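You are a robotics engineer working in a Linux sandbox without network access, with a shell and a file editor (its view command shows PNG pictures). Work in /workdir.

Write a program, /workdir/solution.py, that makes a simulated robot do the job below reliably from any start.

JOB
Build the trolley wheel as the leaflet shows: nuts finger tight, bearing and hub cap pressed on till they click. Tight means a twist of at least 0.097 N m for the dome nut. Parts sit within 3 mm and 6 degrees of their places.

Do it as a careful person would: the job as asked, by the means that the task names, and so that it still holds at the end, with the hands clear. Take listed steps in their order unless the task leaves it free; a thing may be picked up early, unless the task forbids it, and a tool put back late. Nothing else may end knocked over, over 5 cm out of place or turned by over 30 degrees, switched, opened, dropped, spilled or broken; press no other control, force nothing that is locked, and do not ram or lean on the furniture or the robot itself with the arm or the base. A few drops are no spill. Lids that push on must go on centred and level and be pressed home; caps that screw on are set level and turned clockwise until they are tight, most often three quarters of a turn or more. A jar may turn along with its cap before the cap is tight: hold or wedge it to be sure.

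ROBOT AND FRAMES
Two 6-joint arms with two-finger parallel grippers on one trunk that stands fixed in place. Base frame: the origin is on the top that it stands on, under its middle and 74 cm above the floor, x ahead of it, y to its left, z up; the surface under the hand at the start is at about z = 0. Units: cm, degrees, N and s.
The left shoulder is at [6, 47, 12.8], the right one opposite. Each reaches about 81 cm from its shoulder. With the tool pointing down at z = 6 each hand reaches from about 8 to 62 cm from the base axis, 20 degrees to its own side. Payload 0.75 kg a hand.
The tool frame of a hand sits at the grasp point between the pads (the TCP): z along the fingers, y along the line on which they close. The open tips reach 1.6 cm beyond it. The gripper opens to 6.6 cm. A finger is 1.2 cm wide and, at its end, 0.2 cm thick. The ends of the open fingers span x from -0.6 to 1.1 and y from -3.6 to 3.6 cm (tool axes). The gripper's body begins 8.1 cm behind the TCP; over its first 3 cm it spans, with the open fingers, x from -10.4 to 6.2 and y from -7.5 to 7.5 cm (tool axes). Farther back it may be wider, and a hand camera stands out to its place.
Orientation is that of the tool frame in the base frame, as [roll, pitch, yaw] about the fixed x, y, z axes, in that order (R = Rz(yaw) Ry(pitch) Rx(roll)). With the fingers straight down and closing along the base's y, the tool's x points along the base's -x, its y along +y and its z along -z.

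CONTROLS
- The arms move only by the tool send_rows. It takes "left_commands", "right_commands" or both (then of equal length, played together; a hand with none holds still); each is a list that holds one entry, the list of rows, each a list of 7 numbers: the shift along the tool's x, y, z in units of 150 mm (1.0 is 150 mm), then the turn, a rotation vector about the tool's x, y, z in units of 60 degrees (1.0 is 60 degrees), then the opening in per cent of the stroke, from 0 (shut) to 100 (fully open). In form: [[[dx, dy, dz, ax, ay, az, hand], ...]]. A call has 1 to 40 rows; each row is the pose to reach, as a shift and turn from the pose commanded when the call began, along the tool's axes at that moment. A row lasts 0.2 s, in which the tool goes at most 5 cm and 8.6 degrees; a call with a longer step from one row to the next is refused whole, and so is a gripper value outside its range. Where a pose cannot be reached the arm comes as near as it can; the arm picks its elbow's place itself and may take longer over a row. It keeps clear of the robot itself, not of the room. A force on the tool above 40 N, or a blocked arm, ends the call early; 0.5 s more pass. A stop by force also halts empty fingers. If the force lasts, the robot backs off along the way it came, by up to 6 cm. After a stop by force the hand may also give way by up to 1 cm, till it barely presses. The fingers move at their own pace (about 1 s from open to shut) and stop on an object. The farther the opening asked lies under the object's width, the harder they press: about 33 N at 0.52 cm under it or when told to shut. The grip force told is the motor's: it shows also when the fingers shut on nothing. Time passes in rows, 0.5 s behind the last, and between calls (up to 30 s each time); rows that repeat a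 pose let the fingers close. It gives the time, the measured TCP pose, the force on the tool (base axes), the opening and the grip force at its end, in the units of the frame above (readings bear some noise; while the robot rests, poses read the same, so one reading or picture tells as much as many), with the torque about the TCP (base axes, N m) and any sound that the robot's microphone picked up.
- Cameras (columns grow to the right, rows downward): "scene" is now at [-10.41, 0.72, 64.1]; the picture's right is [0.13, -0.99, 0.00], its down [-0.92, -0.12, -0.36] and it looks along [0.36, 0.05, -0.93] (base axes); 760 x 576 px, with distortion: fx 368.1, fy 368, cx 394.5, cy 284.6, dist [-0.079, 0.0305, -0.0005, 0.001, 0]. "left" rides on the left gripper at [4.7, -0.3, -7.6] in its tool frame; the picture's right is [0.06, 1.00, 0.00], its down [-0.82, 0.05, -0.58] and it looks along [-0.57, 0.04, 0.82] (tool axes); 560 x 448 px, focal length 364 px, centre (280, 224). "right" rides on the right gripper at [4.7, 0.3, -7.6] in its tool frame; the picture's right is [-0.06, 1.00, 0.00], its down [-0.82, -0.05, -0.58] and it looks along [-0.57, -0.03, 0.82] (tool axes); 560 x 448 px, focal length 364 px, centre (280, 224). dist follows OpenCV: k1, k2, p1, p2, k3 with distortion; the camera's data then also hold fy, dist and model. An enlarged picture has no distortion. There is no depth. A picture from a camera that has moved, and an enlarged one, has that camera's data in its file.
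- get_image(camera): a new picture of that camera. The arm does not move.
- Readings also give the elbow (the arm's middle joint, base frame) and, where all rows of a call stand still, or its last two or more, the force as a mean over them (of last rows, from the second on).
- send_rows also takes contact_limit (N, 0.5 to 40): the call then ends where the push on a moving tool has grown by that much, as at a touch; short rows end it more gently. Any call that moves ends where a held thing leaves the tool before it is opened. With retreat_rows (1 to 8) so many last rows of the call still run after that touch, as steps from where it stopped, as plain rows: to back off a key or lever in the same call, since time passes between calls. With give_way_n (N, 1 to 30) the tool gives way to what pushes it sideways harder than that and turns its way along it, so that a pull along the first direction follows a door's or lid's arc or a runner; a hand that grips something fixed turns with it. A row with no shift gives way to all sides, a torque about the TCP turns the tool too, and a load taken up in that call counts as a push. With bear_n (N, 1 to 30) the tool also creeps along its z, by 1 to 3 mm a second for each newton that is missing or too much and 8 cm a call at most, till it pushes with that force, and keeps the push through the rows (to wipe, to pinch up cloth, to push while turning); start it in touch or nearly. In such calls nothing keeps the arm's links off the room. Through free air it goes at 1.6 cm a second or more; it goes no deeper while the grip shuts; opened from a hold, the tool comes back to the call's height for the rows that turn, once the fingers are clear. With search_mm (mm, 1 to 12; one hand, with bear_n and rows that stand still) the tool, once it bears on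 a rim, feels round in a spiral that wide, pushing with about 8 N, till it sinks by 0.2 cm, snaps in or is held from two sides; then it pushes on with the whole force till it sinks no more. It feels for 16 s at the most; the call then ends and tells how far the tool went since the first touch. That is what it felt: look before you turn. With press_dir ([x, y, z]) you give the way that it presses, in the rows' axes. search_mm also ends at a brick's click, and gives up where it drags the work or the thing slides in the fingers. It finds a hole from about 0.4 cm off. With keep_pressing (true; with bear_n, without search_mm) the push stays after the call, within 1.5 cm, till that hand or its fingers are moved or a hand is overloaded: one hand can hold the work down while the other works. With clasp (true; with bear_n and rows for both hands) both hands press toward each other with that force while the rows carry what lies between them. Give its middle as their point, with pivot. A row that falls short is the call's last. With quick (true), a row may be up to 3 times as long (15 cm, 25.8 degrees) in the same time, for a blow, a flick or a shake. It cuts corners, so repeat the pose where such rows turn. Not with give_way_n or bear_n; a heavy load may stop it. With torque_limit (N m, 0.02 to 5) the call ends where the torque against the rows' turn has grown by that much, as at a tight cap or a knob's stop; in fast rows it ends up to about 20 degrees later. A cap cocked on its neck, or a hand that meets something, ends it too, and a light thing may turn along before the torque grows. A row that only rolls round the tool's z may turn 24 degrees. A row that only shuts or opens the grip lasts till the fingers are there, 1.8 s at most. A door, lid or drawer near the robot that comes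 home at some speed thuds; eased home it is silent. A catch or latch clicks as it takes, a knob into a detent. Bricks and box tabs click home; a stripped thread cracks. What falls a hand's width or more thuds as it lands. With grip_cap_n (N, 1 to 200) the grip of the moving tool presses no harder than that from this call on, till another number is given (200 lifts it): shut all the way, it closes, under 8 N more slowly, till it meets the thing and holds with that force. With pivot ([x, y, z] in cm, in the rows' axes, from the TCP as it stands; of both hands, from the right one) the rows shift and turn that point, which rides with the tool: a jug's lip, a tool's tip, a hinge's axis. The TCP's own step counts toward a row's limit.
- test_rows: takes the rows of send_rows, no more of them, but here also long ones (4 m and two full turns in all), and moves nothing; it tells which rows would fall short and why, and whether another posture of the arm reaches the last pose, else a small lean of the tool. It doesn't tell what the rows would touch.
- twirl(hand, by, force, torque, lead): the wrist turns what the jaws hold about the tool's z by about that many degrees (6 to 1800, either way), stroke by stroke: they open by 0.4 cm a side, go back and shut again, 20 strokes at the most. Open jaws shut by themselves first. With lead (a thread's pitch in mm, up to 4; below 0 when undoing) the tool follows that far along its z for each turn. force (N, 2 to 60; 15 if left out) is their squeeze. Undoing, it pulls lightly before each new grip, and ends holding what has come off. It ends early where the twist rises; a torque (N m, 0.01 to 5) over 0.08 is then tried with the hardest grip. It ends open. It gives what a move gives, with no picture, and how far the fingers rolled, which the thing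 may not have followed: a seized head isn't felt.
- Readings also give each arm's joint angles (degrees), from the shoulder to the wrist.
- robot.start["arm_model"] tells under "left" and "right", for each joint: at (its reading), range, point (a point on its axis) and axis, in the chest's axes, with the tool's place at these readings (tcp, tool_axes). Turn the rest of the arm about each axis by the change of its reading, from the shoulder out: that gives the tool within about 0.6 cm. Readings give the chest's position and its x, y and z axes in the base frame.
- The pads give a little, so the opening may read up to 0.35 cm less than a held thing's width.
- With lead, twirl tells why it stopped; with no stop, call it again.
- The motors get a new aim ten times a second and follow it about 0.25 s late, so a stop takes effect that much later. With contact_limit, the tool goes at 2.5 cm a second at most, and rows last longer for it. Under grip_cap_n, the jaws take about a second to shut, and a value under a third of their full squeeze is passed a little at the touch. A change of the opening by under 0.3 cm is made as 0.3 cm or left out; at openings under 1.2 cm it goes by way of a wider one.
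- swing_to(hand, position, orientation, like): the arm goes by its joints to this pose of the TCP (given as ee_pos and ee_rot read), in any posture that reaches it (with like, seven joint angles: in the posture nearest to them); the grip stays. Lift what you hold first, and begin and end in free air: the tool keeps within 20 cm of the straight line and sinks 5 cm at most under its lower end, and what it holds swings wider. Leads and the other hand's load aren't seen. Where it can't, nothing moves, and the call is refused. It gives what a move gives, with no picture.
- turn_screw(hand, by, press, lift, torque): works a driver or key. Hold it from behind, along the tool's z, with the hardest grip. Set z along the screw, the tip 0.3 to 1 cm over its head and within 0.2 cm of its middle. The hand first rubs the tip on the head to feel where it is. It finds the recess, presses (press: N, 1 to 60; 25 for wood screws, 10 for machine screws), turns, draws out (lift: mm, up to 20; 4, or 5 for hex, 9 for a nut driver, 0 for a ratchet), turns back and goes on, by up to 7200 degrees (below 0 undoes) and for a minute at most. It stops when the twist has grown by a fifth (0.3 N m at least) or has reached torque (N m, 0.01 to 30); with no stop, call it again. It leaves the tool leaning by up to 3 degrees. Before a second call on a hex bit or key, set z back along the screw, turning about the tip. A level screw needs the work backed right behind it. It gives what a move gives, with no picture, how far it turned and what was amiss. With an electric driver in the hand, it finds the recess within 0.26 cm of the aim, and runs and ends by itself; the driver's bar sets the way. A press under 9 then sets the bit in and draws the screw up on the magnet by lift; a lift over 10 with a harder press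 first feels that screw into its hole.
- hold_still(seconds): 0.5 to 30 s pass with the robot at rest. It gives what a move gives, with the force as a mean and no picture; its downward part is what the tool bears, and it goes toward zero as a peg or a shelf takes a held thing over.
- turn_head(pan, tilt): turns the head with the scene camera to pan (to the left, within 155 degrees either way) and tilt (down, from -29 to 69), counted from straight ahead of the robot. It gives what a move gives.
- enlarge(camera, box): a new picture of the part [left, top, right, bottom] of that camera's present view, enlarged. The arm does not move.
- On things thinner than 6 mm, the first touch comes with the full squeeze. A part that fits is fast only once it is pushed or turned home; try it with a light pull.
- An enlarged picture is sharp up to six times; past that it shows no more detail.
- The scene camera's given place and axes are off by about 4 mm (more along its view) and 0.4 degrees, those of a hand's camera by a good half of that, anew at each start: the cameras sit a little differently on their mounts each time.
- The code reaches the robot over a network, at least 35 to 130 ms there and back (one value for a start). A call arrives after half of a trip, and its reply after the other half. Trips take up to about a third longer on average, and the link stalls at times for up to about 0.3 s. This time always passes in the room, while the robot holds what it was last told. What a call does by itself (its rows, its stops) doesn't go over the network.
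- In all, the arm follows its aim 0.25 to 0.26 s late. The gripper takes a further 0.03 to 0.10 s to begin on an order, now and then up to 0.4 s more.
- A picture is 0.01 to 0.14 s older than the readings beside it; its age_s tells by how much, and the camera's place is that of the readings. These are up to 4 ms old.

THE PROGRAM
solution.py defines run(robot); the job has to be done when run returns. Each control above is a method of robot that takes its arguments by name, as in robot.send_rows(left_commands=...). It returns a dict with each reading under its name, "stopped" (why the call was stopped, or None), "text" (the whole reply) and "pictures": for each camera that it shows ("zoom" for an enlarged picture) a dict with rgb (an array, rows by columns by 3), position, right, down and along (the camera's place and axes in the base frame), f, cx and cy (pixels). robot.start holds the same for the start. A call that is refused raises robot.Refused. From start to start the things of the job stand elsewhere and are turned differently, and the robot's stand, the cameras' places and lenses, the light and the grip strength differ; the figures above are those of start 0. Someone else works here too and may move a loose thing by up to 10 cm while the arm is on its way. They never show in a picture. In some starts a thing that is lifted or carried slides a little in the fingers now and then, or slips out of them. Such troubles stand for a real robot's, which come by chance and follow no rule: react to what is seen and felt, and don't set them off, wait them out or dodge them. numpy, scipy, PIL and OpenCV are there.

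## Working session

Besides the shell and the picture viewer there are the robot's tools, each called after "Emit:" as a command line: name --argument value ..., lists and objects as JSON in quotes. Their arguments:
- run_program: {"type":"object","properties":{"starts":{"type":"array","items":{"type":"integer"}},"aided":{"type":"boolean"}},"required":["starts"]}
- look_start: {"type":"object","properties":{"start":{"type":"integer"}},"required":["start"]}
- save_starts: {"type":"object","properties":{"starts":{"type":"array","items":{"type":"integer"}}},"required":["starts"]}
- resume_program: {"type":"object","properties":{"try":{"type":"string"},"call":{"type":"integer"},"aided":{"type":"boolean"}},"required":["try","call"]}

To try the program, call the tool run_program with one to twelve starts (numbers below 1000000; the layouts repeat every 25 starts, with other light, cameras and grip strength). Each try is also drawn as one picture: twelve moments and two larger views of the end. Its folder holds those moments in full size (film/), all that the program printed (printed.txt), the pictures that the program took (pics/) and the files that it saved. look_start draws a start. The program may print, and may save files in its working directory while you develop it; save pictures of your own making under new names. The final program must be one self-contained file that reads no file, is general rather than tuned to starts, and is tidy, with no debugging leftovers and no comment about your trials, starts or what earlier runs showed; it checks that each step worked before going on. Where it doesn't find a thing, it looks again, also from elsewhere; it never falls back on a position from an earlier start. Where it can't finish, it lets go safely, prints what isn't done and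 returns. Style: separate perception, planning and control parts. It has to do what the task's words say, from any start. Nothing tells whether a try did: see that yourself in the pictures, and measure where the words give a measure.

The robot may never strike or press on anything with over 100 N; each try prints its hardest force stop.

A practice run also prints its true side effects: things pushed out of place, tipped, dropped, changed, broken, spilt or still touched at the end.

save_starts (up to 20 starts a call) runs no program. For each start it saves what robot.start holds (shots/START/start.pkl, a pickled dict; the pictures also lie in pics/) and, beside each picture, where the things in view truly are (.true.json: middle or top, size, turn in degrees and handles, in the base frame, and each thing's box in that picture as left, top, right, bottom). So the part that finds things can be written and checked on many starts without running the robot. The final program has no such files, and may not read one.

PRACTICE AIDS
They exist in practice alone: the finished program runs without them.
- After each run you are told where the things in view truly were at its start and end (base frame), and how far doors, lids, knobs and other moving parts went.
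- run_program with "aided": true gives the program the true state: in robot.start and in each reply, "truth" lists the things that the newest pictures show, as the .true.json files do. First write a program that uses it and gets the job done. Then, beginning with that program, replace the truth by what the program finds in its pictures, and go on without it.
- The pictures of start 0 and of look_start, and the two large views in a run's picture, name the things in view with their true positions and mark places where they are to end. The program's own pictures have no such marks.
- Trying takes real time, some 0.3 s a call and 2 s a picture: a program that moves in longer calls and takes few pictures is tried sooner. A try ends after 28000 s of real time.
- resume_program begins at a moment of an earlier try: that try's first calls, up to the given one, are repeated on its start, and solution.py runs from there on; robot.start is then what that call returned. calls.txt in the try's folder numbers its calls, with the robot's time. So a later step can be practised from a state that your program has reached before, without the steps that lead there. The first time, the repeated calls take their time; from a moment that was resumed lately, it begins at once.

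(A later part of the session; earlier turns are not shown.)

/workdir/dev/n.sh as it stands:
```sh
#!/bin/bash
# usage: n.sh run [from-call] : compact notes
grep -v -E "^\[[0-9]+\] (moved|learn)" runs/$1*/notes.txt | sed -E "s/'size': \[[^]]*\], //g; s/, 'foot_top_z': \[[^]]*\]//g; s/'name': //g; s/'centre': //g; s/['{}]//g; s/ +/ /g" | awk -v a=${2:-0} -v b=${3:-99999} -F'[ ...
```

```bash
cd /workdir && cat src/g_arm.py src/h_room.py
```

```text
# ======================================================================================
# Control: moving an arm whose joints are soft and stick
# ======================================================================================
FULL_OPENING = 6.6
TIP = 1.58                    # the fingertips lie this far beyond the tool's origin
MAST = np.array([-4.0, 0.0])  # where the mast passes the height of a travelling gripper
MAST_ROOM, BASE_ROOM = 17.0, 20.0
LEAST_BEND = np.radians(30)
JOINT_STIFFNESS = np.array([4.0, 5.5])  # of shoulder and elbow, in N m per degree


class Failure(Exception):
    """A step that could not be done."""


class WheelLost(Failure):
    """The wheel has to be found anew."""


def take_picture(robot, camera, box=None):
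    if box is None:
        return Picture(robot.get_image(camera=camera)["pictures"][camera])
    return Picture(robot.enlarge(camera=camera, box=box)["pictures"]["zoom"])


def straight(start, goal, pace):
    """Poses on the straight way to `goal`, at most `pace` cm and 6 degrees apart."""
    step = difference(goal, start)
    count = int(np.ceil(max(np.linalg.norm(step[:3]) / pace, np.degrees(np.linalg.norm(step[3:])) / 6, 0.5)))
    return [pose(start[:3, 3] + step[:3] * k / count, turn(step[3:] * k / count) @ start[:3, :3])
            for k in range(1, count + 1)]


def away_from(position, centre, room):
    away = position[:2] - centre[:2]
    return np.r_[centre[:2] + away * max(1.0, room / np.linalg.norm(away)), position[2]]


def through(corners, pace):
    path = []
    for before, after in zip(corners, corners[1:]):
        if np.abs(difference(after, before)).max() > 1e-3:
            path += straight(before, after, pace)
    return path or corners[-1:]


class Arm:
    """One arm. Its goals are true poses of the tool; it turns them into commands that allow for the
    calibration and for how far each joint trails its command in either direction."""

    def __init__(self, robot, side):
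        start = robot.start
        self.robot, self.side = robot, side
        self.chain = Chain(start["arm_model"][side], pose(start["chest position"], np.transpose(start["chest axes"])))
        self.shoulder = self.chain.points[1]
        self.clockwise = np.sign(self.chain.axes[5] @ self.chain.tool[:3, 2])
        self.lens = Picture(start["pictures"][side])
        self.told_mount = inverse(self.chain.tool) @ self.lens.camera
        self.calibration = Calibration(self.chain, self.told_mount)
        self.camera_fit = 0.75    # how well the fingers' edges matched when the camera's mount was last set
        self.extra_trail = {1: np.zeros(6), -1: np.zeros(6)}
        self.opening = FULL_OPENING
        self.aim = None           # the commanded joint angles; None when the robot has changed them
        self.clicked = False      # whether a click was heard since this was last cleared
        self.read(start)

    # ---- readings ----
    def read(self, reply):
        self.width = reply[self.side + "_width"]
        self.clicked |= bool(re.search("heard.*(snap|click)", reply["text"]))
        joints = np.radians(reply[self.side + "_joint angles"])[self.chain.used]
        rotation = Rotation.from_euler("xyz", reply[self.side + "_ee_rot"], degrees=True).as_matrix()
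        angles = self.chain.solve(pose(reply[self.side + "_ee_pos"], rotation), joints)
        self.angles = joints if angles is None else angles
        return reply

    @property
    def tool(self):
        return self.calibration.tool(self.angles)

    @property
    def rolled(self):
        """How far the last joint is turned, in degrees, clockwise as seen along the fingers."""
        return self.clockwise * float(np.degrees(self.angles[5]))

    def bearing(self, position):
        return heading(np.asarray(position)[:2] - self.shoulder[:2])

    def reach(self, position):
        return flat_distance(position, self.shoulder)

    def fit_camera(self):
        """Finds how the camera sits on the hand, from a picture of the open fingers."""
        fit = fit_fingers(take_picture(self.robot, self.side), self.told_mount, self.width)
        note("fingers", self.side, fit.share, difference(inverse(fit.place), self.told_mount))
        if fit.share > self.camera_fit:
            self.calibration.given_mount, self.camera_fit = inverse(fit.place), fit.share

    def look(self, box=None):
        """A picture from the hand's camera, or a box of it enlarged, with its true pose and the fingers masked."""
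        if self.camera_fit < 0.85 and self.width > FULL_OPENING - 0.2:
            self.fit_camera()
        picture = take_picture(self.robot, self.side, box)
        angles = self.chain.solve(picture.camera @ inverse(self.told_mount), self.angles)
        self.angles = self.angles if angles is None else angles
        picture.camera, picture.aim_error = self.tool @ self.calibration.mount(), 1.5
        hide_fingers(picture, self.calibration.mount(), self.width)
        return picture

    def look_at(self, point, radius):
        self.lens.camera = self.tool @ self.calibration.mount()
        return self.look(self.lens.box_round(point, radius))

    def viewpoint(self, target, facing, distance, pitch=0.0, angle=20.0):
        """The tool's pose from which the camera has `target` at a distance, `angle` degrees off the fingers."""
        rotation = pointing_down((0, 0, 0), facing, pitch)[:3, :3]
        return pose(target - rotation @ (self.told_mount[:3, 3] + distance * turn_y(-angle) @ UP), rotation)

    # ---- commands ----
    def trail(self, angles, way):
        """How far each joint's command must lead it while it turns in the direction `way`."""
        reach = self.reach(self.chain.forward(angles)[:3, 3])
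        usual = ([0.2, 0.6 - 0.017 * reach, 0.1, 0.1, 0.1, 0.2] if way > 0 else
                 [-0.2, -0.05 * reach, -0.65, -0.1, -0.22, -0.2])
        return np.radians(usual) + self.extra_trail[way]

    def lead(self, force=None):
        """How far the command must lead each joint for the hand to bear down with a force. With none, it is
        the middle of the joints' play, where the hand stays and presses on nothing."""
        lead = (self.trail(self.angles, 1) + self.trail(self.angles, -1)) / 2
        if force is not None:
            torques = -self.chain.jacobian(self.angles)[2, 1:3] * force / 100
            lead[1:3] = self.trail(self.angles, 1)[1:3] + np.radians(torques / JOINT_STIFFNESS)
        return lead

    def rows(self, aims, opening):
        """Rows that lead through the given commanded joint angles."""
        start = self.chain.forward(self.aim)
        poses = [self.chain.forward(aim) for aim in aims]
        return [self.row(inverse(start) @ each, opening) for each in poses]

    @staticmethod
    def row(step, opening):
        return [*map(float, step[:3, 3] / 15), *map(float, np.degrees(rotvec_of(step[:3, :3])) / 60),
                float(np.clip(100 * opening / FULL_OPENING, 0, 100))]

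    def send(self, rows, **options):
        return self.read(self.robot.send_rows(**{self.side + "_commands": [rows]}, **options))

    def command(self, aims, **options):
        """Leads the joints' command through the given angles. Gives the robot's reply."""
        reply = self.send(self.rows(aims, self.opening), **options)
        self.aim = None if "short" in reply["text"] else self.angles if reply["stopped"] else aims[-1]
        return reply

    def take_command(self):
        """Gives the arm a known command where it stands, but with a straight elbow bent, as that could fold
        either way. Only for free air."""
        aim = self.angles + self.lead() + max(0.0, LEAST_BEND - self.angles[2]) * np.array([0, -0.53, 1, 0, -0.47, 0])
        goal = self.chain.forward(aim)
        orientation = Rotation.from_matrix(goal[:3, :3]).as_euler("xyz", degrees=True)
        like = np.zeros(7)
        like[self.chain.used] = np.degrees(aim)
        try:
            self.read(self.robot.swing_to(hand=self.side, position=goal[:3, 3].tolist(),
                                          orientation=orientation.tolist(), like=like.tolist()))
        except self.robot.Refused:
            self.read(self.robot.hold_still(seconds=0.5))
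        self.aim = aim

    def plan(self, path):
        """The joint angles along a path of true poses, or None where one is out of reach."""
        if self.aim is None:
            self.take_command()
        angles, result = self.angles, []
        for goal in path:
            angles = self.calibration.angles_for(goal, angles)
            if angles is None or np.any(angles < self.chain.low + 0.05) or np.any(angles > self.chain.high - 0.05):
                return None
            result.append(angles)
        return result

    def follow(self, path, opening=None, free=True, **options):
        """Moves through a list of true poses, one row each. `free` says that nothing is touched on
        the way, so that the move tells how far the joints trail, unless it ends with the wrist straight."""
        self.opening = self.opening if opening is None else opening
        targets = self.plan(path)
        if targets is None:
            raise Failure("a pose is out of the %s arm's reach" % self.side)
        aims, before = [], self.angles
        lead = self.aim - self.angles
        last_run = np.zeros(6)  # how far each joint has turned since it last reversed
        for target in targets:
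            step = target - before
            wanted = np.where(step > 0, self.trail(target, 1), self.trail(target, -1))
            change = (wanted - lead) * np.minimum(1, np.abs(step) / np.radians(0.08))
            lead = lead + change
            last_run = np.where(last_run * step > 0, last_run + step, np.where(np.abs(step) > 2e-4, step, last_run))
            if np.abs(change).max() > np.radians(0.5):
                aims.append(before + lead)
            aims.append(target + lead)
            before = target
        aims = self.within_row_limits(aims) + aims[-1:]
        for first in range(0, len(aims), 20):
            reply = self.command(aims[first:first + 20], **options)
            if reply["stopped"] or self.aim is None:
                note("force", reply[self.side + "_force"], np.degrees(np.array(aims[first:first + 20]) - self.angles)[:8])
                raise Failure("the %s arm was stopped: %s" % (self.side, reply["stopped"] or "it fell short"))
        note("moved", self.side, self.tool[:3, 3], difference(self.tool, path[-1])[:3], np.degrees(self.aim - self.angles), np.degrees(last_run))
        if free and abs(self.angles[4]) > np.radians(12):
            for way in (1, -1):
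                error = self.aim - self.angles - self.trail(self.angles, way)
                self.extra_trail[way] += 0.5 * np.clip(error, -0.02, 0.02) * (last_run * way > np.radians(0.25))

    def within_row_limits(self, aims):
        result, before = [], self.aim
        for aim in aims:
            step = difference(self.chain.forward(aim), self.chain.forward(before))
            count = int(np.ceil(max(np.linalg.norm(step[:3]) / 4.5, np.degrees(np.linalg.norm(step[3:])) / 8, 0.5)))
            result += [before + (aim - before) * k / count for k in range(1, count + 1)]
            before = aim
        return result

    def can_follow(self, path, opening, then=()):
        """Whether a path, and some further poses near its end, are in reach and clear of the robot itself."""
        targets = self.plan(path + list(then))
        if targets is None:
            return False
        picked = np.unique(np.r_[np.linspace(0, len(path) - 1, 30).round(), len(path):len(targets)].astype(int))
        rows = self.rows([targets[k] for k in picked], opening)
        try:
            reply = self.robot.test_rows(**{self.side + "_commands": [rows]})
        except self.robot.Refused:
            return False
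        return "every row is in reach" in reply["text"]

    def move(self, goal, pace=2.5, **options):
        self.follow(straight(self.tool, goal, pace), **options)

    def lift(self, height, pace=1.0, **options):
        self.move(raised(self.tool, height), pace, **options)

    def lower(self, goal, force):
        """Comes down to `goal` in short steps, but only till the hand bears on something with a force."""
        for step in straight(self.tool, goal, 0.4):
            self.follow([step], free=False)
            if self.aim[1] - self.angles[1] > self.lead(force)[1]:
                note("touched down", difference(goal, self.tool))
                break

    def creep(self, goal):
        """Moves towards `goal` as far as the robot lets the hand near its own body."""
        with contextlib.suppress(Failure):
            self.move(goal, 0.1, free=False)

    def settle(self, goal, tolerance=0.06, run_up=1.5, tries=6):
        """Comes to rest at `goal`, taking a run-up from above as often as the joints stick short of it."""
        side = np.cross(UP, direction(self.bearing(goal[:3, 3])))
        start = pose(run_up * (UP + 0.25 * side - 0.2 * np.cross(side, UP))) @ goal
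        for _ in range(tries):
            self.move(start)
            self.follow(straight(start, goal, 0.5))
            miss = difference(self.tool, goal)
            if np.linalg.norm(miss[:2]) < tolerance and abs(miss[2]) < 2.5 * tolerance:
                break

    def in_the_open(self, position):
        return away_from(away_from(position, MAST, MAST_ROOM), self.shoulder, BASE_ROOM)

    def route(self, goal, height):
        """A way to `goal`: up to `height`, across, clear of the mast and the arm's base, then down."""
        start = self.tool
        if flat_distance(start[:3, 3], goal[:3, 3]) < 6 and min(start[2, 3], goal[2, 3]) > height - 6 \
                and np.linalg.norm(difference(goal, start)[3:]) < np.radians(45):
            return straight(start, goal, 2.5)
        ends = [pose(np.r_[end[:2, 3], max(end[2, 3], height)], end[:3, :3]) for end in (start, goal)]
        places = [self.in_the_open(end[:3, 3]) for end in ends]
        twists = [wrap(facing_of(end) - self.bearing(end[:3, 3])) for end in ends]
        leans = [rotvec_of(turn_z(-facing_of(end)) @ end[:3, :3] @ np.diag([-1.0, 1.0, -1.0])) for end in ends]
        count = int(np.ceil(max(np.linalg.norm(places[1] - places[0]) / 2.5, abs(twists[1] - twists[0]) / 6, 1)))
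        corners = [start, ends[0]]
        for share in np.arange(count + 1) / count:
            place, twist, lean = (first + share * (last - first) for first, last in (places, twists, leans))
            place = self.in_the_open(place)
            corners.append(pose(place, turn_z(self.bearing(place) + twist) @ turn(lean) @ np.diag([-1.0, 1.0, -1.0])))
        return through(corners + [ends[1], goal], 3.0)

    def travel(self, goal, height=15.0, **options):
        self.follow(self.route(goal, height), **options)

    # ---- fingers and forces ----
    def grip(self, opening, **options):
        """Opens or shuts the fingers where the hand is."""
        self.opening = opening
        self.send([self.row(np.eye(4), opening)] * 2, **options)

    def holds(self, width):
        return self.opening == 0 and width - 0.45 < self.width < width + 0.3

    def back_off(self, distance):
        """Draws the hand back along its fingers, whatever its command has become."""
        count = int(np.ceil(distance))
        self.send([self.row(pose(-UP * distance * k / count), self.opening) for k in range(1, count + 1)])
        self.aim = None

    def let_go(self):
        """Lowers the hand till it touches, opens it and draws it back."""
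        down = self.tool[:3, :3].T @ -UP * max(self.tool[2, 3] - TIP, 0.0)
        self.send([self.row(pose(down * k / 30), self.opening) for k in range(1, 31)], contact_limit=8)
        self.grip(FULL_OPENING)
        self.back_off(10)

    def seek(self, force, width):
        """Bears down and feels round in a spiral till what it holds sinks in."""
        self.send([self.row(np.eye(4), self.opening)] * 10, bear_n=force, search_mm=10 * width)
        self.aim = None

    def over(self, anchor):
        """The pose `anchor`, but at the hand's present height and roll."""
        roll = turn_z(facing_of(self.tool) - facing_of(anchor))
        return pose(np.r_[anchor[:2, 3], self.tool[2, 3]], roll @ anchor[:3, :3])

    def angles_over(self, anchor):
        angles = self.calibration.angles_for(self.over(anchor), self.angles)
        if angles is None or self.aim is None:
            raise Failure("the %s hand has lost its place" % self.side)
        return angles

    def bear(self, anchor, force=None):
        """Presses straight down over `anchor`; with no force, lets up. Gives the robot's reply."""
        goal = self.angles_over(anchor) + self.lead(force)
        aims = self.within_row_limits([(self.aim + goal) / 2, goal])
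        return self.command(aims + aims[-1:] * (1 if force is None else 3))

    def roll(self, anchor, degrees, pace, force=None):
        """Turns the hand clockwise about its fingers by `pace` degrees a row, bearing down with a force or none.
        Gives how many degrees the wrist then lags behind its command."""
        start = self.angles_over(anchor) + self.lead(force)
        start[5] = self.aim[5]
        count, stroke = int(np.ceil(abs(degrees) / pace)), np.eye(6)[5] * np.radians(degrees) * self.clockwise
        aims = self.within_row_limits([start]) + [start + stroke * k / count for k in range(1, count + 1)]
        reply = self.command(aims + aims[-1:])
        if self.aim is None or reply["stopped"]:
            raise Failure("the %s hand could not turn: %s" % (self.side, reply["stopped"] or "it fell short"))
        return abs(np.degrees(self.aim[5] - self.angles[5]))


# ======================================================================================
# Planning: room for the hand
# ======================================================================================
# Upright cylinders round the robot's mast (x, y, radius, bottom, top), an arm's base (radius, bottom, top)
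# and the block that the spacer tube stands on (radius, top).
MAST_POSTS = [(0, 0, 6.0, 0, 5.0), (0, 0, 4.7, 0, 10.0),
              *((2 - 0.3 * z, 0, 3.8, z - 3, z + 3) for z in range(12, 45, 5))]
BASE_POSTS = [(10.5, 0, 2.0), (6.5, 0, 15.0)]
BLOCK_POSTS = [(4.2, 1.8), (1.3, 3.2)]


def hand_points(opening):
    """Points on the outside of the hand and on the camera's line of sight, in the tool's frame."""
    points = [(1.5, 0, -1.5), (3.0, 0, -4.5)]
    for z, back, front, thick in ((TIP, -0.2, 0.8, 0.2), (0.5, -0.5, 1.1, 0.7), (-0.6, -0.9, 1.4, 1.15),
                                  (-2.0, -1.4, 1.8, 1.8), (-4.1, -2.2, 2.3, 2.7)):
        points += [(x, side * (opening / 2 + y), z) for x in (back, front) for y in (0, thick) for side in (-1, 1)]
    for z in (-7.6, -11.0):
        points += [(x, y, z) for x in (-3, 3) for y in (-7.5, -4, 0, 4, 7.5)]
        points += [(x, y, z) for x in (-10.4, -7, 6.2) for y in (-2, 2)]
    return np.r_[points, 4.5 * spokes(8) - 15 * UP, 4.5 * spokes(8) - 20 * UP]


def crowding(tool, opening, posts):
    """A cost for how far the hand reaches into things, or towards the table's long edges, where the leaflet stands."""
    points = apply(tool, hand_points(opening))
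    beyond = (np.abs(points[:, 0] - 13) - 20 - 0.3 * points[:, 2])[np.abs(points[:, 1]) < 37]
    return 10 * max(0.0, -clearance(points, posts)) + 0.5 * beyond.max(initial=0.0)
```

```bash
cd /workdir && for f in runs/058_*/notes.txt; do grep -v "moved\|chose" $f | grep -B4 "slid in" | cut -c1-170; echo ======; done | head -90; cat dev/build.py
```

```text
[384] refine 0.79 99 [-0.01  0.01 -0.01  0.06 -0.01 -0.34]
[385] locate held dome nut 0.39 11 [ 0.27  0.01  0.23 -0.01 -0.   -0.  ]
[386] turned back ('nut', [19.4, -4.5, 6.7], 0, 'rel', 144, 'wheel', [21.0, -0.9], -24.0)
[387] turned back ('nut', [19.4, -4.5, 9.2], 0, 'rel', 145, 'wheel', [21.0, -0.9], -24.0)
[387] FAILURE the dome nut has slid in the fingers
--
[584] refine 0.63 57 [ 0.04  0.02 -0.03  0.02  0.03 -0.21]
[585] locate held dome nut 0.59 16 [ 0.26 -0.01  0.2   0.    0.    0.  ]
[586] turned back ('nut', [19.3, -4.5, 6.7], 0, 'rel', -64, 'wheel', [21.0, -0.9], -24.0)
[587] turned back ('nut', [19.2, -4.5, 9.2], 0, 'rel', -30, 'wheel', [21.0, -0.9], -24.0)
[587] FAILURE the dome nut has slid in the fingers
======
[243] refine 0.65 74 [ 0.   -0.02 -0.01 -0.01 -0.07 -0.05]
[244] locate held dome nut 0.48 11 [-0.23  0.06 -0.17 -0.01  0.   -0.  ]
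[245] turned back ('nut', [14.3, -1.6, 6.7], 0, 'rel', 10, 'wheel', [17.5, -3.8], -34.0)
[246] turned back ('nut', [14.4, -1.7, 9.3], 0, 'rel', 45, 'wheel', [17.5, -3.8], -34.0)
[246] FAILURE the dome nut has slid in the fingers
--
[422] refine 0.77 88 [ 0.11 -0.09 -0.06 -0.04  0.03 -0.1 ]
[423] locate held dome nut 0.41 11 [ 0.29  0.01  0.23 -0.01 -0.   -0.  ]
[424] turned back ('nut', [15.4, -7.1, 6.7], 0, 'rel', 93, 'wheel', [17.6, -3.9], -34.0)
[425] turned back ('nut', [15.4, -7.1, 9.7], 0, 'rel', 93, 'wheel', [17.6, -3.9], -34.0)
[425] FAILURE the dome nut has slid in the fingers
--
[542] FAILURE the nut has not gone onto its stud
[545] locate held dome nut 0.37 10 [0.23 0.02 0.17 0.   0.   0.  ]
[546] turned back ('nut', [18.8, -3.9, 15.8], 0, 'rel', 56, 'wheel', [17.6, -4.0], -35.0)
[547] turned back ('nut', [19.0, -4.1, 18.5], 0, 'rel', 91, 'wheel', [17.6, -4.0], -35.0)
[547] FAILURE the dome nut has slid in the fingers
--
[671] refine 0.65 74 [ 0.02  0.01  0.02 -0.04  0.02 -0.26]
[672] locate held dome nut 0.4 10 [-0.24  0.08 -0.2  -0.    0.   -0.  ]
[673] turned back ('nut', [14.4, -2.1, 6.9], 1, 'rel', -50, 'wheel', [17.7, -4.0], -34.0)
[674] turned back ('nut', [14.3, -2.1, 9.5], 1, 'rel', -15, 'wheel', [17.7, -4.0], -34.0)
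[674] FAILURE the dome nut has slid in the fingers
======
[370] refine 0.73 77 [-0.1  -0.    0.04 -0.02  0.02 -0.3 ]
[371] locate held dome nut 0.7 19 [ 0.21 -0.02  0.17  0.    0.    0.  ]
[372] turned back ('nut', [19.6, -0.1, 6.7], 0, 'rel', -19, 'wheel', [16.6, 2.4], 141.0)
[373] turned back ('nut', [19.7, 0.1, 9.4], 0, 'rel', 16, 'wheel', [16.6, 2.4], 141.0)
[373] FAILURE the dome nut has slid in the fingers
======
[212] refine 0.78 90 [ 0.03  0.06 -0.12  0.01 -0.   -0.23]
[213] locate held dome nut 0.42 10 [-0.4  -0.05 -0.31 -0.01  0.   -0.  ]
[214] turned back ('nut', [16.8, 2.3, 7.1], 0, 'rel', -50, 'wheel', [18.0, 6.1], 163.0)
[215] turned back ('nut', [16.9, 2.4, 9.7], 0, 'rel', -15, 'wheel', [18.0, 6.1], 163.0)
[215] FAILURE the dome nut has slid in the fingers
--
[355] refine 0.74 92 [ 0.07  0.01 -0.05 -0.07  0.1   0.05]
[356] locate held dome nut 0.39 11 [ 0.21  0.01  0.15  0.01  0.   -0.  ]
[357] turned back ('nut', [21.6, 5.4, 7.3], 0, 'rel', -35, 'wheel', [17.9, 6.3], 164.0)
[358] turned back ('nut', [21.6, 5.4, 9.8], 0, 'rel', 0, 'wheel', [17.9, 6.3], 164.0)
[358] FAILURE the dome nut has slid in the fingers
======
======
[216] refine 0.71 85 [ 0.01 -0.02 -0.04  0.    0.03 -0.07]
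[217] locate held dome nut 0.52 13 [-0.28  0.06 -0.22  0.01  0.   -0.  ]
[218] turned back ('nut', [20.7, -0.7, 6.7], 0, 'rel', -80, 'wheel', [18.7, -4.1], -30.0)
[219] turned back ('nut', [20.6, -0.5, 9.5], 0, 'rel', -44, 'wheel', [18.7, -4.1], -30.0)
[219] FAILURE the dome nut has slid in the fingers
--
[393] refine 0.7 78 [ 0.    0.02  0.    0.15  0.01 -0.08]
[394] locate held dome nut 0.69 18 [ 0.19  0.    0.15 -0.    0.    0.  ]
[395] turned back ('nut', [22.2, -6.4, 6.7], 0, 'rel', -80, 'wheel', [18.9, -4.5], -30.0)
[396] turned back ('nut', [22.0, -6.4, 9.2], 0, 'rel', -45, 'wheel', [18.9, -4.5], -30.0)
[396] FAILURE the dome nut has slid in the fingers
======
import glob,sys,re,pickle,zlib,base64
src=''.join(open(f).read() for f in sorted(glob.glob('/workdir/src/[a-y]_*.py')))
mode=sys.argv[1]
if mode=='final':
    src=''.join(l for l in src.splitlines(True) if not re.match(r'\s*(note|keep)\(',l)).rstrip()+'\n'
else:
    src+=open('/workdir/dev/z_dev.py').read()
    if len(sys.argv)>2:
        st,ck=pickle.load(open(glob.glob(f'/workdir/runs/{sys.argv[2]}*')[0]+'/ck.pkl','rb')); n=int(sys.argv[3])
        src+='CHECKPOINT=%r\n'%base64.b64encode(zlib.compress(pickle.dumps((st,ck[n],n))))
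    if mode!='dev': src+=open('/workdir/dev/xa.py').read()+open(mode).read()
    else: src+='experiment=run\n'
    src+='\ndef run(robot): devrun(robot,experiment)\n'
compile(src,'solution.py','exec'); open('/workdir/solution.py','w').write(src)
```

```bash
cd /workdir && cp -r src dev/src_ctx11 && python3 dev/build.py dev
```

```text
(no output)
```

Emit:
run_program --starts '[337,338,339,340,341,342,343,344,345,346,347,348]' --aided true

```text
start 337: the program ran to its end; ended at 1160 s after 843 calls; force stops 0; side effects: none; picture: runs/059_start337/film.png
truly, at the start (base frame, cm): studded rim half middle [20.5, -4.1, 3.0], turned -41.0 degrees; trolley tyre middle [23.6, 22.3, 2.5], turned -104.0 degrees; outer rim half middle [23.8, -22.7, 2.0], turned -51.0 degrees; spacer tube middle [20.5, -37.2, 3.4], turned -62.0 degrees; dome nut middle [12.8, -24.5, 0.9], turned -69.0 degrees; dome nut middle [6.4, -16.6, 0.9], turned -55.0 degrees; dome nut middle [7.5, -26.2, 0.9], turned -60.0 degrees; dome nut middle [13.9, -36.6, 0.9], turned -117.0 degrees; wheel bearing middle [2.7, -9.7, 0.4], turned -111.0 degrees; hub cap middle [5.3, -21.4, 0.7], turned -83.0 degrees; peg block middle [20.5, -37.2, 1.2], turned -62.0 degrees
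truly, at the end (base frame, cm): studded rim half middle [21.0, -4.6, 3.0], turned -43.0 degrees; trolley tyre middle [21.1, -4.6, 2.6], turned -175.0 degrees; outer rim half middle [21.1, -4.6, 4.6], turned -43.0 degrees; spacer tube middle [21.1, -4.6, 3.3], turned -14.0 degrees; dome nut middle [18.2, -2.0, 6.1], turned 155.0 degrees; dome nut middle [18.4, -7.5, 6.1], turned -177.0 degrees; dome nut middle [23.7, -1.7, 6.1], turned 78.0 degrees; dome nut middle [23.9, -7.3, 6.1], turned 16.0 degrees; wheel bearing middle [21.1, -4.6, 6.2], turned -93.0 degrees; hub cap middle [21.1, -4.6, 6.2], turned -84.0 degrees; peg block middle [20.6, -37.2, 1.2], turned -62.0 degrees
The wheel is built.

start 338: the program ran to its end; ended at 1073 s after 730 calls; force stops 0; side effects: none; picture: runs/059_start338/film.png
truly, at the start (base frame, cm): studded rim half middle [21.4, -3.0, 3.0], turned -77.0 degrees; trolley tyre middle [16.9, 27.3, 2.5], turned -120.0 degrees; outer rim half middle [28.4, -20.0, 2.0], turned -49.0 degrees; spacer tube middle [36.7, -34.4, 3.4], turned -101.0 degrees; dome nut middle [8.8, -9.9, 0.9], turned -90.0 degrees; dome nut middle [-0.7, -19.7, 0.9], turned -127.0 degrees; dome nut middle [16.8, -31.8, 0.9], turned -63.0 degrees; dome nut middle [11.0, -35.8, 0.9], turned -116.0 degrees; wheel bearing middle [15.3, -20.2, 0.4], turned -125.0 degrees; hub cap middle [9.0, -20.4, 0.7], turned -121.0 degrees; peg block middle [36.7, -34.4, 1.2], turned -101.0 degrees
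truly, at the end (base frame, cm): studded rim half middle [21.7, -3.6, 3.0], turned -79.0 degrees; trolley tyre middle [21.7, -3.6, 2.6], turned -110.0 degrees; outer rim half middle [21.7, -3.6, 4.6], turned -79.0 degrees; spacer tube middle [21.7, -3.6, 3.3], turned -10.0 degrees; dome nut middle [20.9, 0.2, 6.1], turned 55.0 degrees; dome nut middle [22.4, -7.4, 6.1], turned -172.0 degrees; dome nut middle [17.8, -4.3, 6.1], turned 177.0 degrees; dome nut middle [25.5, -2.9, 6.1], turned -36.0 degrees; wheel bearing middle [21.7, -3.6, 6.2], turned -141.0 degrees; hub cap middle [21.7, -3.6, 6.2], turned -147.0 degrees; peg block middle [36.7, -34.4, 1.2], turned -101.0 degrees
The wheel is built.

start 339: the program ran to its end; ended at 806 s after 775 calls; force stops 0; side effects: none; picture: runs/059_start339/film.png
truly, at the start (base frame, cm): studded rim half middle [13.1, 0.0, 3.0], turned -8.0 degrees; trolley tyre middle [14.4, 23.5, 2.5], turned -98.0 degrees; outer rim half middle [22.2, -15.6, 2.0], turned -80.0 degrees; spacer tube middle [26.4, -34.1, 3.4], turned -78.0 degrees; dome nut middle [1.3, -6.9, 0.9], turned -99.0 degrees; dome nut middle [-2.2, -19.0, 0.9], turned -102.0 degrees; dome nut middle [6.5, -30.8, 0.9], turned -78.0 degrees; dome nut middle [8.5, -35.8, 0.9], turned -87.0 degrees; wheel bearing middle [8.5, -20.2, 0.4], turned -56.0 degrees; hub cap middle [11.2, -28.7, 0.7], turned -83.0 degrees; peg block middle [26.4, -34.1, 1.2], turned -78.0 degrees; leaflet middle [46.0, -6.4, 13.3], turned -88.0 degrees
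truly, at the end (base frame, cm): studded rim half middle [17.1, -1.2, 3.0], turned -12.0 degrees; trolley tyre middle [17.5, 0.6, 5.5], turned -107.0 degrees; outer rim half middle [22.2, -15.6, 2.0], turned -80.0 degrees; spacer tube middle [26.4, -34.1, 3.4], turned -78.0 degrees; dome nut middle [1.3, -6.9, 0.9], turned -99.0 degrees; dome nut middle [-2.2, -19.0, 0.9], turned -102.0 degrees; dome nut middle [6.5, -30.8, 0.9], turned -78.0 degrees; dome nut middle [8.5, -35.8, 0.9], turned -87.0 degrees; wheel bearing middle [8.5, -20.2, 0.4], turned -56.0 degrees; hub cap middle [11.2, -28.7, 0.7], turned -83.0 degrees; peg block middle [26.4, -34.1, 1.2], turned -78.0 degrees; leaflet middle [46.0, -6.4, 13.3], turned -88.0 degrees
Stopped: no tyre was found. Not done: the tyre, the outer half, the dome nuts, the spacer tube, the bearing, the hub cap.

start 340: the program ran to its end; ended at 1196 s after 840 calls; force stops 0; side effects: none; picture: runs/059_start340/film.png
truly, at the start (base frame, cm): studded rim half middle [18.4, -0.6, 3.0], turned -67.0 degrees; trolley tyre middle [25.0, 29.4, 2.5], turned -88.0 degrees; outer rim half middle [22.5, -22.2, 2.0], turned -18.0 degrees; spacer tube middle [32.5, -35.5, 3.4], turned -64.0 degrees; dome nut middle [12.7, -16.0, 0.9], turned -108.0 degrees; dome nut middle [4.7, -17.9, 0.9], turned -87.0 degrees; dome nut middle [3.4, -14.3, 0.9], turned -101.0 degrees; dome nut middle [9.2, -24.4, 0.9], turned -129.0 degrees; wheel bearing middle [5.4, -7.2, 0.4], turned -56.0 degrees; hub cap middle [9.4, -32.3, 0.7], turned -75.0 degrees; peg block middle [32.5, -35.5, 1.2], turned -64.0 degrees; leaflet middle [44.9, -8.0, 13.3], turned -90.0 degrees
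truly, at the end (base frame, cm): studded rim half middle [18.4, -1.2, 3.0], turned -67.0 degrees; trolley tyre middle [18.4, -1.2, 2.6], turned 164.0 degrees; outer rim half middle [18.4, -1.2, 4.6], turned 23.0 degrees; spacer tube middle [18.4, -1.2, 3.3], turned 40.0 degrees; dome nut middle [14.8, -2.7, 6.1], turned 43.0 degrees; dome nut middle [16.9, 2.4, 6.1], turned 50.0 degrees; dome nut middle [19.9, -4.8, 6.1], turned -130.0 degrees; dome nut middle [22.0, 0.4, 6.1], turned -85.0 degrees; wheel bearing middle [18.4, -1.2, 6.2], turned -130.0 degrees; hub cap middle [18.4, -1.2, 6.2], turned -106.0 degrees; peg block middle [32.5, -35.5, 1.2], turned -64.0 degrees; leaflet middle [44.9, -8.0, 13.3], turned -90.0 degrees
The wheel is built.

start 341: the program ran to its end; ended at 1065 s after 761 calls; force stops 0; side effects: none; picture: runs/059_start341/film.png
truly, at the start (base frame, cm): studded rim half middle [17.6, 0.1, 3.0], turned -55.0 degrees; trolley tyre middle [10.1, 23.1, 2.5], turned -107.0 degrees; outer rim half middle [23.2, -21.3, 2.0], turned -46.0 degrees; spacer tube middle [21.2, -37.5, 3.4], turned -98.0 degrees; dome nut middle [-0.3, -11.8, 0.9], turned -87.0 degrees; dome nut middle [4.0, -17.8, 0.9], turned -108.0 degrees; dome nut middle [4.3, -27.3, 0.9], turned -79.0 degrees; dome nut middle [-0.5, -19.1, 0.9], turned -76.0 degrees; wheel bearing middle [8.5, -16.8, 0.4], turned -106.0 degrees; hub cap middle [10.2, -25.7, 0.7], turned -63.0 degrees; peg block middle [21.2, -37.5, 1.2], turned -98.0 degrees; leaflet middle [48.1, 9.9, 13.3], turned -82.0 degrees
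truly, at the end (base frame, cm): studded rim half middle [17.3, 0.0, 3.0], turned -56.0 degrees; trolley tyre middle [17.3, 0.0, 2.6], turned -151.0 degrees; outer rim half middle [17.3, 0.0, 4.6], turned -56.0 degrees; spacer tube middle [17.3, 0.0, 3.3], turned -141.0 degrees; dome nut middle [19.5, -3.3, 6.1], turned 5.0 degrees; dome nut middle [15.2, 3.2, 6.1], turned 50.0 degrees; dome nut middle [20.6, 2.1, 6.1], turned -9.0 degrees; dome nut middle [14.1, -2.2, 6.1], turned 130.0 degrees; wheel bearing middle [17.3, 0.0, 6.2], turned -114.0 degrees; hub cap middle [17.3, 0.0, 6.2], turned -65.0 degrees; peg block middle [21.1, -37.6, 1.2], turned -98.0 degrees; leaflet middle [48.1, 9.9, 13.3], turned -82.0 degrees
The wheel is built.

start 342: the program ran to its end; ended at 1153 s after 764 calls; force stops 0; side effects: none; picture: runs/059_start342/film.png
truly, at the start (base frame, cm): studded rim half middle [22.4, -1.2, 3.0], turned -68.0 degrees; trolley tyre middle [20.9, 27.1, 2.5], turned -56.0 degrees; outer rim half middle [32.3, -21.6, 2.0], turned -77.0 degrees; spacer tube middle [26.2, -33.5, 3.4], turned -68.0 degrees; dome nut middle [4.7, -5.5, 0.9], turned -75.0 degrees; dome nut middle [16.4, -27.1, 0.9], turned -110.0 degrees; dome nut middle [-0.6, -21.3, 0.9], turned -99.0 degrees; dome nut middle [9.0, -18.0, 0.9], turned -120.0 degrees; wheel bearing middle [12.5, -12.2, 0.4], turned -66.0 degrees; hub cap middle [18.7, -19.5, 0.7], turned -128.0 degrees; peg block middle [26.2, -33.5, 1.2], turned -68.0 degrees; leaflet middle [50.7, 10.5, 13.3], turned -91.0 degrees
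truly, at the end (base frame, cm): studded rim half middle [21.6, -1.6, 3.0], turned -70.0 degrees; trolley tyre middle [21.6, -1.6, 2.6], turned -134.0 degrees; outer rim half middle [21.6, -1.6, 4.6], turned -70.0 degrees; spacer tube middle [21.5, -1.6, 3.3], turned -33.0 degrees; dome nut middle [22.9, -5.2, 6.1], turned -71.0 degrees; dome nut middle [25.2, -0.2, 6.1], turned 16.0 degrees; dome nut middle [17.9, -2.9, 6.1], turned 38.0 degrees; dome nut middle [20.2, 2.1, 6.1], turned 37.0 degrees; wheel bearing middle [21.6, -1.6, 6.2], turned -79.0 degrees; hub cap middle [21.6, -1.6, 6.2], turned -128.0 degrees; peg block middle [26.3, -33.6, 1.2], turned -67.0 degrees; leaflet middle [50.7, 10.5, 13.3], turned -91.0 degrees
The wheel is built.

start 343: the program ran to its end; ended at 1002 s after 715 calls; force stops 0; side effects: none; picture: runs/059_start343/film.png
truly, at the start (base frame, cm): studded rim half middle [21.0, 1.2, 3.0], turned -69.0 degrees; trolley tyre middle [26.3, 25.8, 2.5], turned -92.0 degrees; outer rim half middle [25.3, -19.1, 2.0], turned -65.0 degrees; spacer tube middle [19.2, -34.9, 3.4], turned -114.0 degrees; dome nut middle [7.4, -11.5, 0.9], turned -108.0 degrees; dome nut middle [3.1, -21.1, 0.9], turned -98.0 degrees; dome nut middle [8.9, -23.6, 0.9], turned -122.0 degrees; dome nut middle [-1.3, -27.0, 0.9], turned -56.0 degrees; wheel bearing middle [8.8, -19.6, 0.4], turned -77.0 degrees; hub cap middle [10.1, -30.9, 0.7], turned -110.0 degrees; peg block middle [19.2, -34.9, 1.2], turned -114.0 degrees
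truly, at the end (base frame, cm): studded rim half middle [20.7, -0.5, 3.0], turned -68.0 degrees; trolley tyre middle [20.7, -0.4, 2.6], turned -126.0 degrees; outer rim half middle [20.7, -0.5, 4.6], turned -68.0 degrees; spacer tube middle [20.7, -0.4, 3.3], turned -90.0 degrees; dome nut middle [22.1, -4.1, 6.1], turned -62.0 degrees; dome nut middle [19.3, 3.2, 6.1], turned 151.0 degrees; dome nut middle [17.1, -1.9, 6.1], turned 129.0 degrees; dome nut middle [24.3, 1.0, 6.1], turned 27.0 degrees; wheel bearing middle [20.7, -0.5, 6.2], turned -94.0 degrees; hub cap middle [20.7, -0.5, 6.2], turned -118.0 degrees; peg block middle [19.2, -34.9, 1.2], turned -114.0 degrees
The wheel is built.

start 344: the program ran to its end; ended at 1341 s after 951 calls; force stops 0; side effects: none; picture: runs/059_start344/film.png
truly, at the start (base frame, cm): studded rim half middle [15.4, 4.2, 3.0], turned -57.0 degrees; trolley tyre middle [12.4, 24.9, 2.5], turned -95.0 degrees; outer rim half middle [32.5, -21.7, 2.0], turned -33.0 degrees; spacer tube middle [19.5, -28.4, 3.4], turned -115.0 degrees; dome nut middle [12.1, -19.1, 0.9], turned -71.0 degrees; dome nut middle [-0.3, -9.3, 0.9], turned -107.0 degrees; dome nut middle [0.7, -25.7, 0.9], turned -79.0 degrees; dome nut middle [3.4, -22.1, 0.9], turned -59.0 degrees; wheel bearing middle [16.5, -20.4, 0.4], turned -87.0 degrees; hub cap middle [0.0, -16.8, 0.7], turned -58.0 degrees; peg block middle [19.5, -28.4, 1.2], turned -115.0 degrees
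truly, at the end (base frame, cm): studded rim half middle [16.3, 2.3, 3.0], turned -61.0 degrees; trolley tyre middle [16.4, 2.3, 2.6], turned -143.0 degrees; outer rim half middle [16.3, 2.3, 4.6], turned -61.0 degrees; spacer tube middle [16.3, 2.3, 3.3], turned -84.0 degrees; dome nut middle [12.9, 0.4, 6.1], turned 108.0 degrees; dome nut middle [18.2, -1.1, 6.1], turned -61.0 degrees; dome nut middle [19.7, 4.2, 6.1], turned 21.0 degrees; dome nut middle [14.4, 5.7, 6.1], turned 74.0 degrees; wheel bearing middle [16.3, 2.3, 6.2], turned -97.0 degrees; hub cap middle [16.3, 2.3, 6.2], turned -87.0 degrees; peg block middle [19.5, -28.4, 1.2], turned -115.0 degrees
The wheel is built.

start 345: the program ran to its end; ended at 1167 s after 798 calls; force stops 0; side effects: none; picture: runs/059_start345/film.png
truly, at the start (base frame, cm): studded rim half middle [20.2, -4.1, 3.0], turned -62.0 degrees; trolley tyre middle [20.4, 23.5, 2.5], turned -58.0 degrees; outer rim half middle [23.6, -22.4, 2.0], turned -50.0 degrees; spacer tube middle [20.0, -39.0, 3.4], turned -74.0 degrees; dome nut middle [6.2, -11.0, 0.9], turned -64.0 degrees; dome nut middle [0.7, -10.2, 0.9], turned -67.0 degrees; dome nut middle [7.4, -19.7, 0.9], turned -97.0 degrees; dome nut middle [12.4, -37.0, 0.9], turned -73.0 degrees; wheel bearing middle [11.2, -21.0, 0.4], turned -95.0 degrees; hub cap middle [10.1, -31.0, 0.7], turned -79.0 degrees; leaflet middle [48.4, -4.6, 13.3], turned -93.0 degrees; peg block middle [20.0, -39.0, 1.2], turned -74.0 degrees
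truly, at the end (base frame, cm): studded rim half middle [20.1, -4.5, 3.0], turned -66.0 degrees; trolley tyre middle [20.1, -4.4, 2.6], turned -34.0 degrees; outer rim half middle [20.2, -4.4, 4.6], turned -66.0 degrees; spacer tube middle [20.2, -4.5, 3.3], turned -36.0 degrees; dome nut middle [18.5, -0.9, 6.1], turned -138.0 degrees; dome nut middle [21.7, -8.0, 6.1], turned -110.0 degrees; dome nut middle [16.6, -6.1, 6.1], turned 118.0 degrees; dome nut middle [23.7, -2.9, 6.1], turned 38.0 degrees; wheel bearing middle [20.2, -4.4, 6.2], turned -19.0 degrees; hub cap middle [20.2, -4.4, 6.2], turned -85.0 degrees; peg block middle [20.0, -39.0, 1.2], turned -74.0 degrees
The wheel is built.

start 346: the program ran to its end; ended at 1132 s after 789 calls; force stops 1, the hardest at 40 N; side effects: none; picture: runs/059_start346/film.png
truly, at the start (base frame, cm): studded rim half middle [18.4, -4.2, 3.0], turned -67.0 degrees; trolley tyre middle [18.9, 21.9, 2.5], turned -96.0 degrees; outer rim half middle [24.9, -21.7, 2.0], turned -40.0 degrees; spacer tube middle [28.7, -36.5, 3.4], turned -126.0 degrees; dome nut middle [4.2, -13.8, 0.9], turned -60.0 degrees; dome nut middle [-0.9, -13.3, 0.9], turned -76.0 degrees; dome nut middle [12.5, -24.2, 0.9], turned -68.0 degrees; dome nut middle [2.9, -27.0, 0.9], turned -80.0 degrees; wheel bearing middle [8.4, -17.4, 0.4], turned -110.0 degrees; hub cap middle [7.4, -26.5, 0.7], turned -85.0 degrees; peg block middle [28.7, -36.5, 1.2], turned -126.0 degrees
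truly, at the end (base frame, cm): studded rim half middle [18.4, -4.9, 3.0], turned -68.0 degrees; trolley tyre middle [18.4, -4.8, 2.6], turned -75.0 degrees; outer rim half middle [18.4, -4.8, 4.6], turned 22.0 degrees; spacer tube middle [18.4, -4.8, 3.3], turned -45.0 degrees; dome nut middle [16.9, -1.3, 6.1], turned 112.0 degrees; dome nut middle [19.9, -8.5, 6.1], turned -66.0 degrees; dome nut middle [22.0, -3.4, 6.1], turned 35.0 degrees; dome nut middle [14.8, -6.4, 6.1], turned -172.0 degrees; wheel bearing middle [18.4, -4.8, 6.2], turned -129.0 degrees; hub cap middle [18.4, -4.8, 6.2], turned -103.0 degrees; peg block middle [28.7, -36.5, 1.2], turned -126.0 degrees
The wheel is built.

start 347: the program ran to its end; ended at 1047 s after 759 calls; force stops 0; side effects: none; picture: runs/059_start347/film.png
truly, at the start (base frame, cm): studded rim half middle [18.7, 3.1, 3.0], turned -64.0 degrees; trolley tyre middle [14.5, 26.3, 2.5], turned -68.0 degrees; outer rim half middle [27.8, -15.2, 2.0], turned -53.0 degrees; spacer tube middle [31.3, -28.8, 3.4], turned -97.0 degrees; dome nut middle [12.4, -15.3, 0.9], turned -74.0 degrees; dome nut middle [13.3, -8.8, 0.9], turned -80.0 degrees; dome nut middle [1.8, -13.1, 0.9], turned -100.0 degrees; dome nut middle [6.9, -18.6, 0.9], turned -62.0 degrees; wheel bearing middle [11.9, -23.3, 0.4], turned -128.0 degrees; hub cap middle [7.8, -31.3, 0.7], turned -126.0 degrees; leaflet middle [49.5, 1.4, 13.3], turned -95.0 degrees; peg block middle [31.3, -28.8, 1.2], turned -97.0 degrees
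truly, at the end (base frame, cm): studded rim half middle [18.6, 3.0, 3.0], turned -66.0 degrees; trolley tyre middle [18.6, 3.0, 2.6], turned -126.0 degrees; outer rim half middle [18.6, 3.0, 4.6], turned -65.0 degrees; spacer tube middle [18.6, 3.0, 3.3], turned -85.0 degrees; dome nut middle [15.0, 1.4, 6.1], turned 133.0 degrees; dome nut middle [17.0, 6.5, 6.1], turned 102.0 degrees; dome nut middle [20.2, -0.6, 6.1], turned -124.0 degrees; dome nut middle [22.1, 4.6, 6.1], turned 43.0 degrees; wheel bearing middle [18.6, 3.0, 6.2], turned -135.0 degrees; hub cap middle [18.6, 3.0, 6.2], turned -138.0 degrees; peg block middle [31.4, -28.8, 1.2], turned -97.0 degrees
The wheel is built.

start 348: the program ran to its end; ended at 967 s after 640 calls; force stops 0; side effects: none; picture: runs/059_start348/film.png
truly, at the start (base frame, cm): studded rim half middle [21.3, -1.9, 3.0], turned -9.0 degrees; trolley tyre middle [8.3, 20.7, 2.5], turned -88.0 degrees; outer rim half middle [25.6, -21.0, 2.0], turned -67.0 degrees; spacer tube middle [31.2, -34.9, 3.4], turned -90.0 degrees; dome nut middle [12.7, -21.9, 0.9], turned -100.0 degrees; dome nut middle [0.3, -19.0, 0.9], turned -60.0 degrees; dome nut middle [12.4, -17.2, 0.9], turned -94.0 degrees; dome nut middle [3.1, -24.5, 0.9], turned -78.0 degrees; wheel bearing middle [7.4, -12.2, 0.4], turned -88.0 degrees; hub cap middle [8.2, -30.1, 0.7], turned -107.0 degrees; peg block middle [31.2, -34.9, 1.2], turned -90.0 degrees; leaflet middle [48.4, -5.2, 13.3], turned -93.0 degrees
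truly, at the end (base frame, cm): studded rim half middle [20.5, -2.3, 3.0], turned -10.0 degrees; trolley tyre middle [20.6, -2.2, 2.6], turned -78.0 degrees; outer rim half middle [20.5, -2.2, 4.6], turned -10.0 degrees; spacer tube middle [20.6, -2.3, 3.3], turned -20.0 degrees; dome nut middle [24.4, -3.0, 6.1], turned -52.0 degrees; dome nut middle [19.9, -6.1, 6.1], turned -67.0 degrees; dome nut middle [21.2, 1.5, 6.1], turned 36.0 degrees; dome nut middle [16.7, -1.6, 6.1], turned 39.0 degrees; wheel bearing middle [20.5, -2.2, 6.2], turned -139.0 degrees; hub cap middle [20.5, -2.2, 6.2], turned -154.0 degrees; peg block middle [31.2, -34.9, 1.2], turned -90.0 degrees
The wheel is built.
```

```bash
cd /workdir && grep FAILURE runs/059_*/notes.txt | cut -c1-150; W=210 dev/n.sh 059_start339 40 130 | head -90
```

```text
runs/059_start338/notes.txt:[376] FAILURE the dome nut is no longer where it was
runs/059_start339/notes.txt:[69] FAILURE the tyre is no longer where it was
runs/059_start339/notes.txt:[116] FAILURE the left arm was stopped: stopped in row 14 (left hand): the held thing left the tool; the commanded pose is
runs/059_start339/notes.txt:[284] FAILURE no tyre was found
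runs/059_start339/notes.txt:[447] FAILURE no tyre was found
runs/059_start339/notes.txt:[607] FAILURE no tyre was found
runs/059_start339/notes.txt:[769] FAILURE no tyre was found
runs/059_start340/notes.txt:[434] FAILURE the dome nut has slid in the fingers
runs/059_start341/notes.txt:[599] FAILURE the spacer tube has slid in the fingers
runs/059_start344/notes.txt:[789] FAILURE the bearing lay cocked on the hub
runs/059_start345/notes.txt:[649] FAILURE the bearing lay cocked on the hub
runs/059_start346/notes.txt:[353] FAILURE the right arm was stopped: stopped in row 5 (right hand): the force on the tool passed its limit at 40 N (th
runs/059_start346/notes.txt:[487] FAILURE the dome nut is no longer where it was
[44] spotted tyre 0.89 [13.7 22.55 4. ]
[44] spotted outer half 0.98 [ 21.84 -15.52 2.6 ]
[44] spotted hub cap 0.97 [ 11.07 -28.38 1.4 ]
[44] spotted bearing 0.79 [ 8.46 -20.22 0.8 ]
[44] spotted spacer tube 0.81 [ 26.23 -34. 5.8 ]
[44] spotted dome nut 0.89 [ 8.45 -35.58 1.35]
[44] spotted dome nut 0.89 [ -2.16 -18.93 1.35]
[44] spotted dome nut 0.89 [ 6.42 -30.56 1.35]
[44] spotted dome nut 0.87 [ 1.33 -7. 1.35]
[44] ===== the studded half
[45] chose 0.01 [12.62 3.84 18.09] -0.5 0.0
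[48] locate studded half 0.93 282 [12.71 0.45 -0.01] -9.4 0.27
[48] locate outer half 0.47 143 [12.7 0.5 -0.06] -9.44 0.42
[49] chose 0.3 [12.92 0.28 3.47] 27.33 0.0
[51] locate studded half 0.85 229 [12.85 0.52 0.07] -9.28 0.15
[51] locate outer half 0.47 122 [12.83 0.55 0. ] 80.67 0.48
[56] grabbed studded half [0.3 0. 3.53] 5.15
[63] ===== the tyre
[64] chose 0.01 [12.75 26.84 20.39] -1.02 0.0
[66] locate tyre 0.6 124 [13.99 23.85 -0.25] 0.0 0.58
[67] chose 0.03 [19.99 28.14 3.79] 2.47 0.0
[69] locate tyre 0.05 4 [15.09 24.14 2.1 ] -0.01 1.3
[69] FAILURE the tyre is no longer where it was
[76] chose 0.01 [12.97 27.97 20.29] -1.07 0.0
[79] locate tyre 0.16 32 [11.25 20.06 3.92] -0.0 1.49
[97] spotted tyre 0.77 [11.43 16.86 4. ]
[97] spotted outer half 0.98 [ 21.84 -15.52 2.6 ]
[97] spotted hub cap 0.97 [ 11.07 -28.38 1.4 ]
[97] spotted bearing 0.79 [ 8.46 -20.22 0.8 ]
[97] spotted spacer tube 0.81 [ 26.23 -34. 5.8 ]
[97] spotted dome nut 0.89 [ 8.45 -35.58 1.35]
[97] spotted dome nut 0.89 [ -2.16 -18.93 1.35]
[97] spotted dome nut 0.88 [ 6.42 -30.56 1.35]
[97] spotted dome nut 0.86 [ 1.33 -7. 1.35]
[98] chose 0.01 [11.03 21.24 20.39] -0.83 0.0
[101] locate tyre 0.65 138 [11.52 16.48 -0.15] 0.0 0.4
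[102] chose 0.07 [18.09 19.91 3.78] 6.21 0.0
[104] locate tyre 0.62 46 [11.52 16.44 0.01] 0.0 0.55
[109] grabbed tyre [ 0.41 -7.42 3.92] 5.11
[111] chose 0.01 [ 12.13 -19.83 24.38] 0.54 20.0
[114] locate studded half 0.83 251 [16.58 -0.48 -0.18] -10.35 0.35
[114] locate outer half 0.49 148 [16.55 -0.58 -0.19] -10.31 0.46
[115] chose 0.19 [22.62 3.97 11.89] 17.05 0.34
[116] TEXT send_rows [stopped in row 14 (left hand): the held thing left the tool; the commanded pose is now the measured one]
[116] force [-4.3, 9.2, -3.7] [[ -2.96 -25.18 45.05 -0.09 -21.17 -10.68]
 [ -2.96 -28.15 42.18 -0.1 -15.32 -10.67]
 [ -2.96 -30.56 38.83 -0.1 -9.56 -10.67]
 [ -2.96 -32.41 35.03 -0.1 -3.91 -10.67]
 [ -2.81 -30.76 35.03 -0.08 -3.91 -10.65]
 [ -2.22 -26.54 30.46 -0.04 -3.72 -9.14]
 [ -1.71 -22.4 25.61 0.01 -3.22 -7.63]
 [ -1.26 -18.28 20.46 0.04 -2.4 -6.1 ]]
[116] FAILURE the left arm was stopped: stopped in row 14 (left hand): the held thing left the tool; the commanded pose is now the measured one
```

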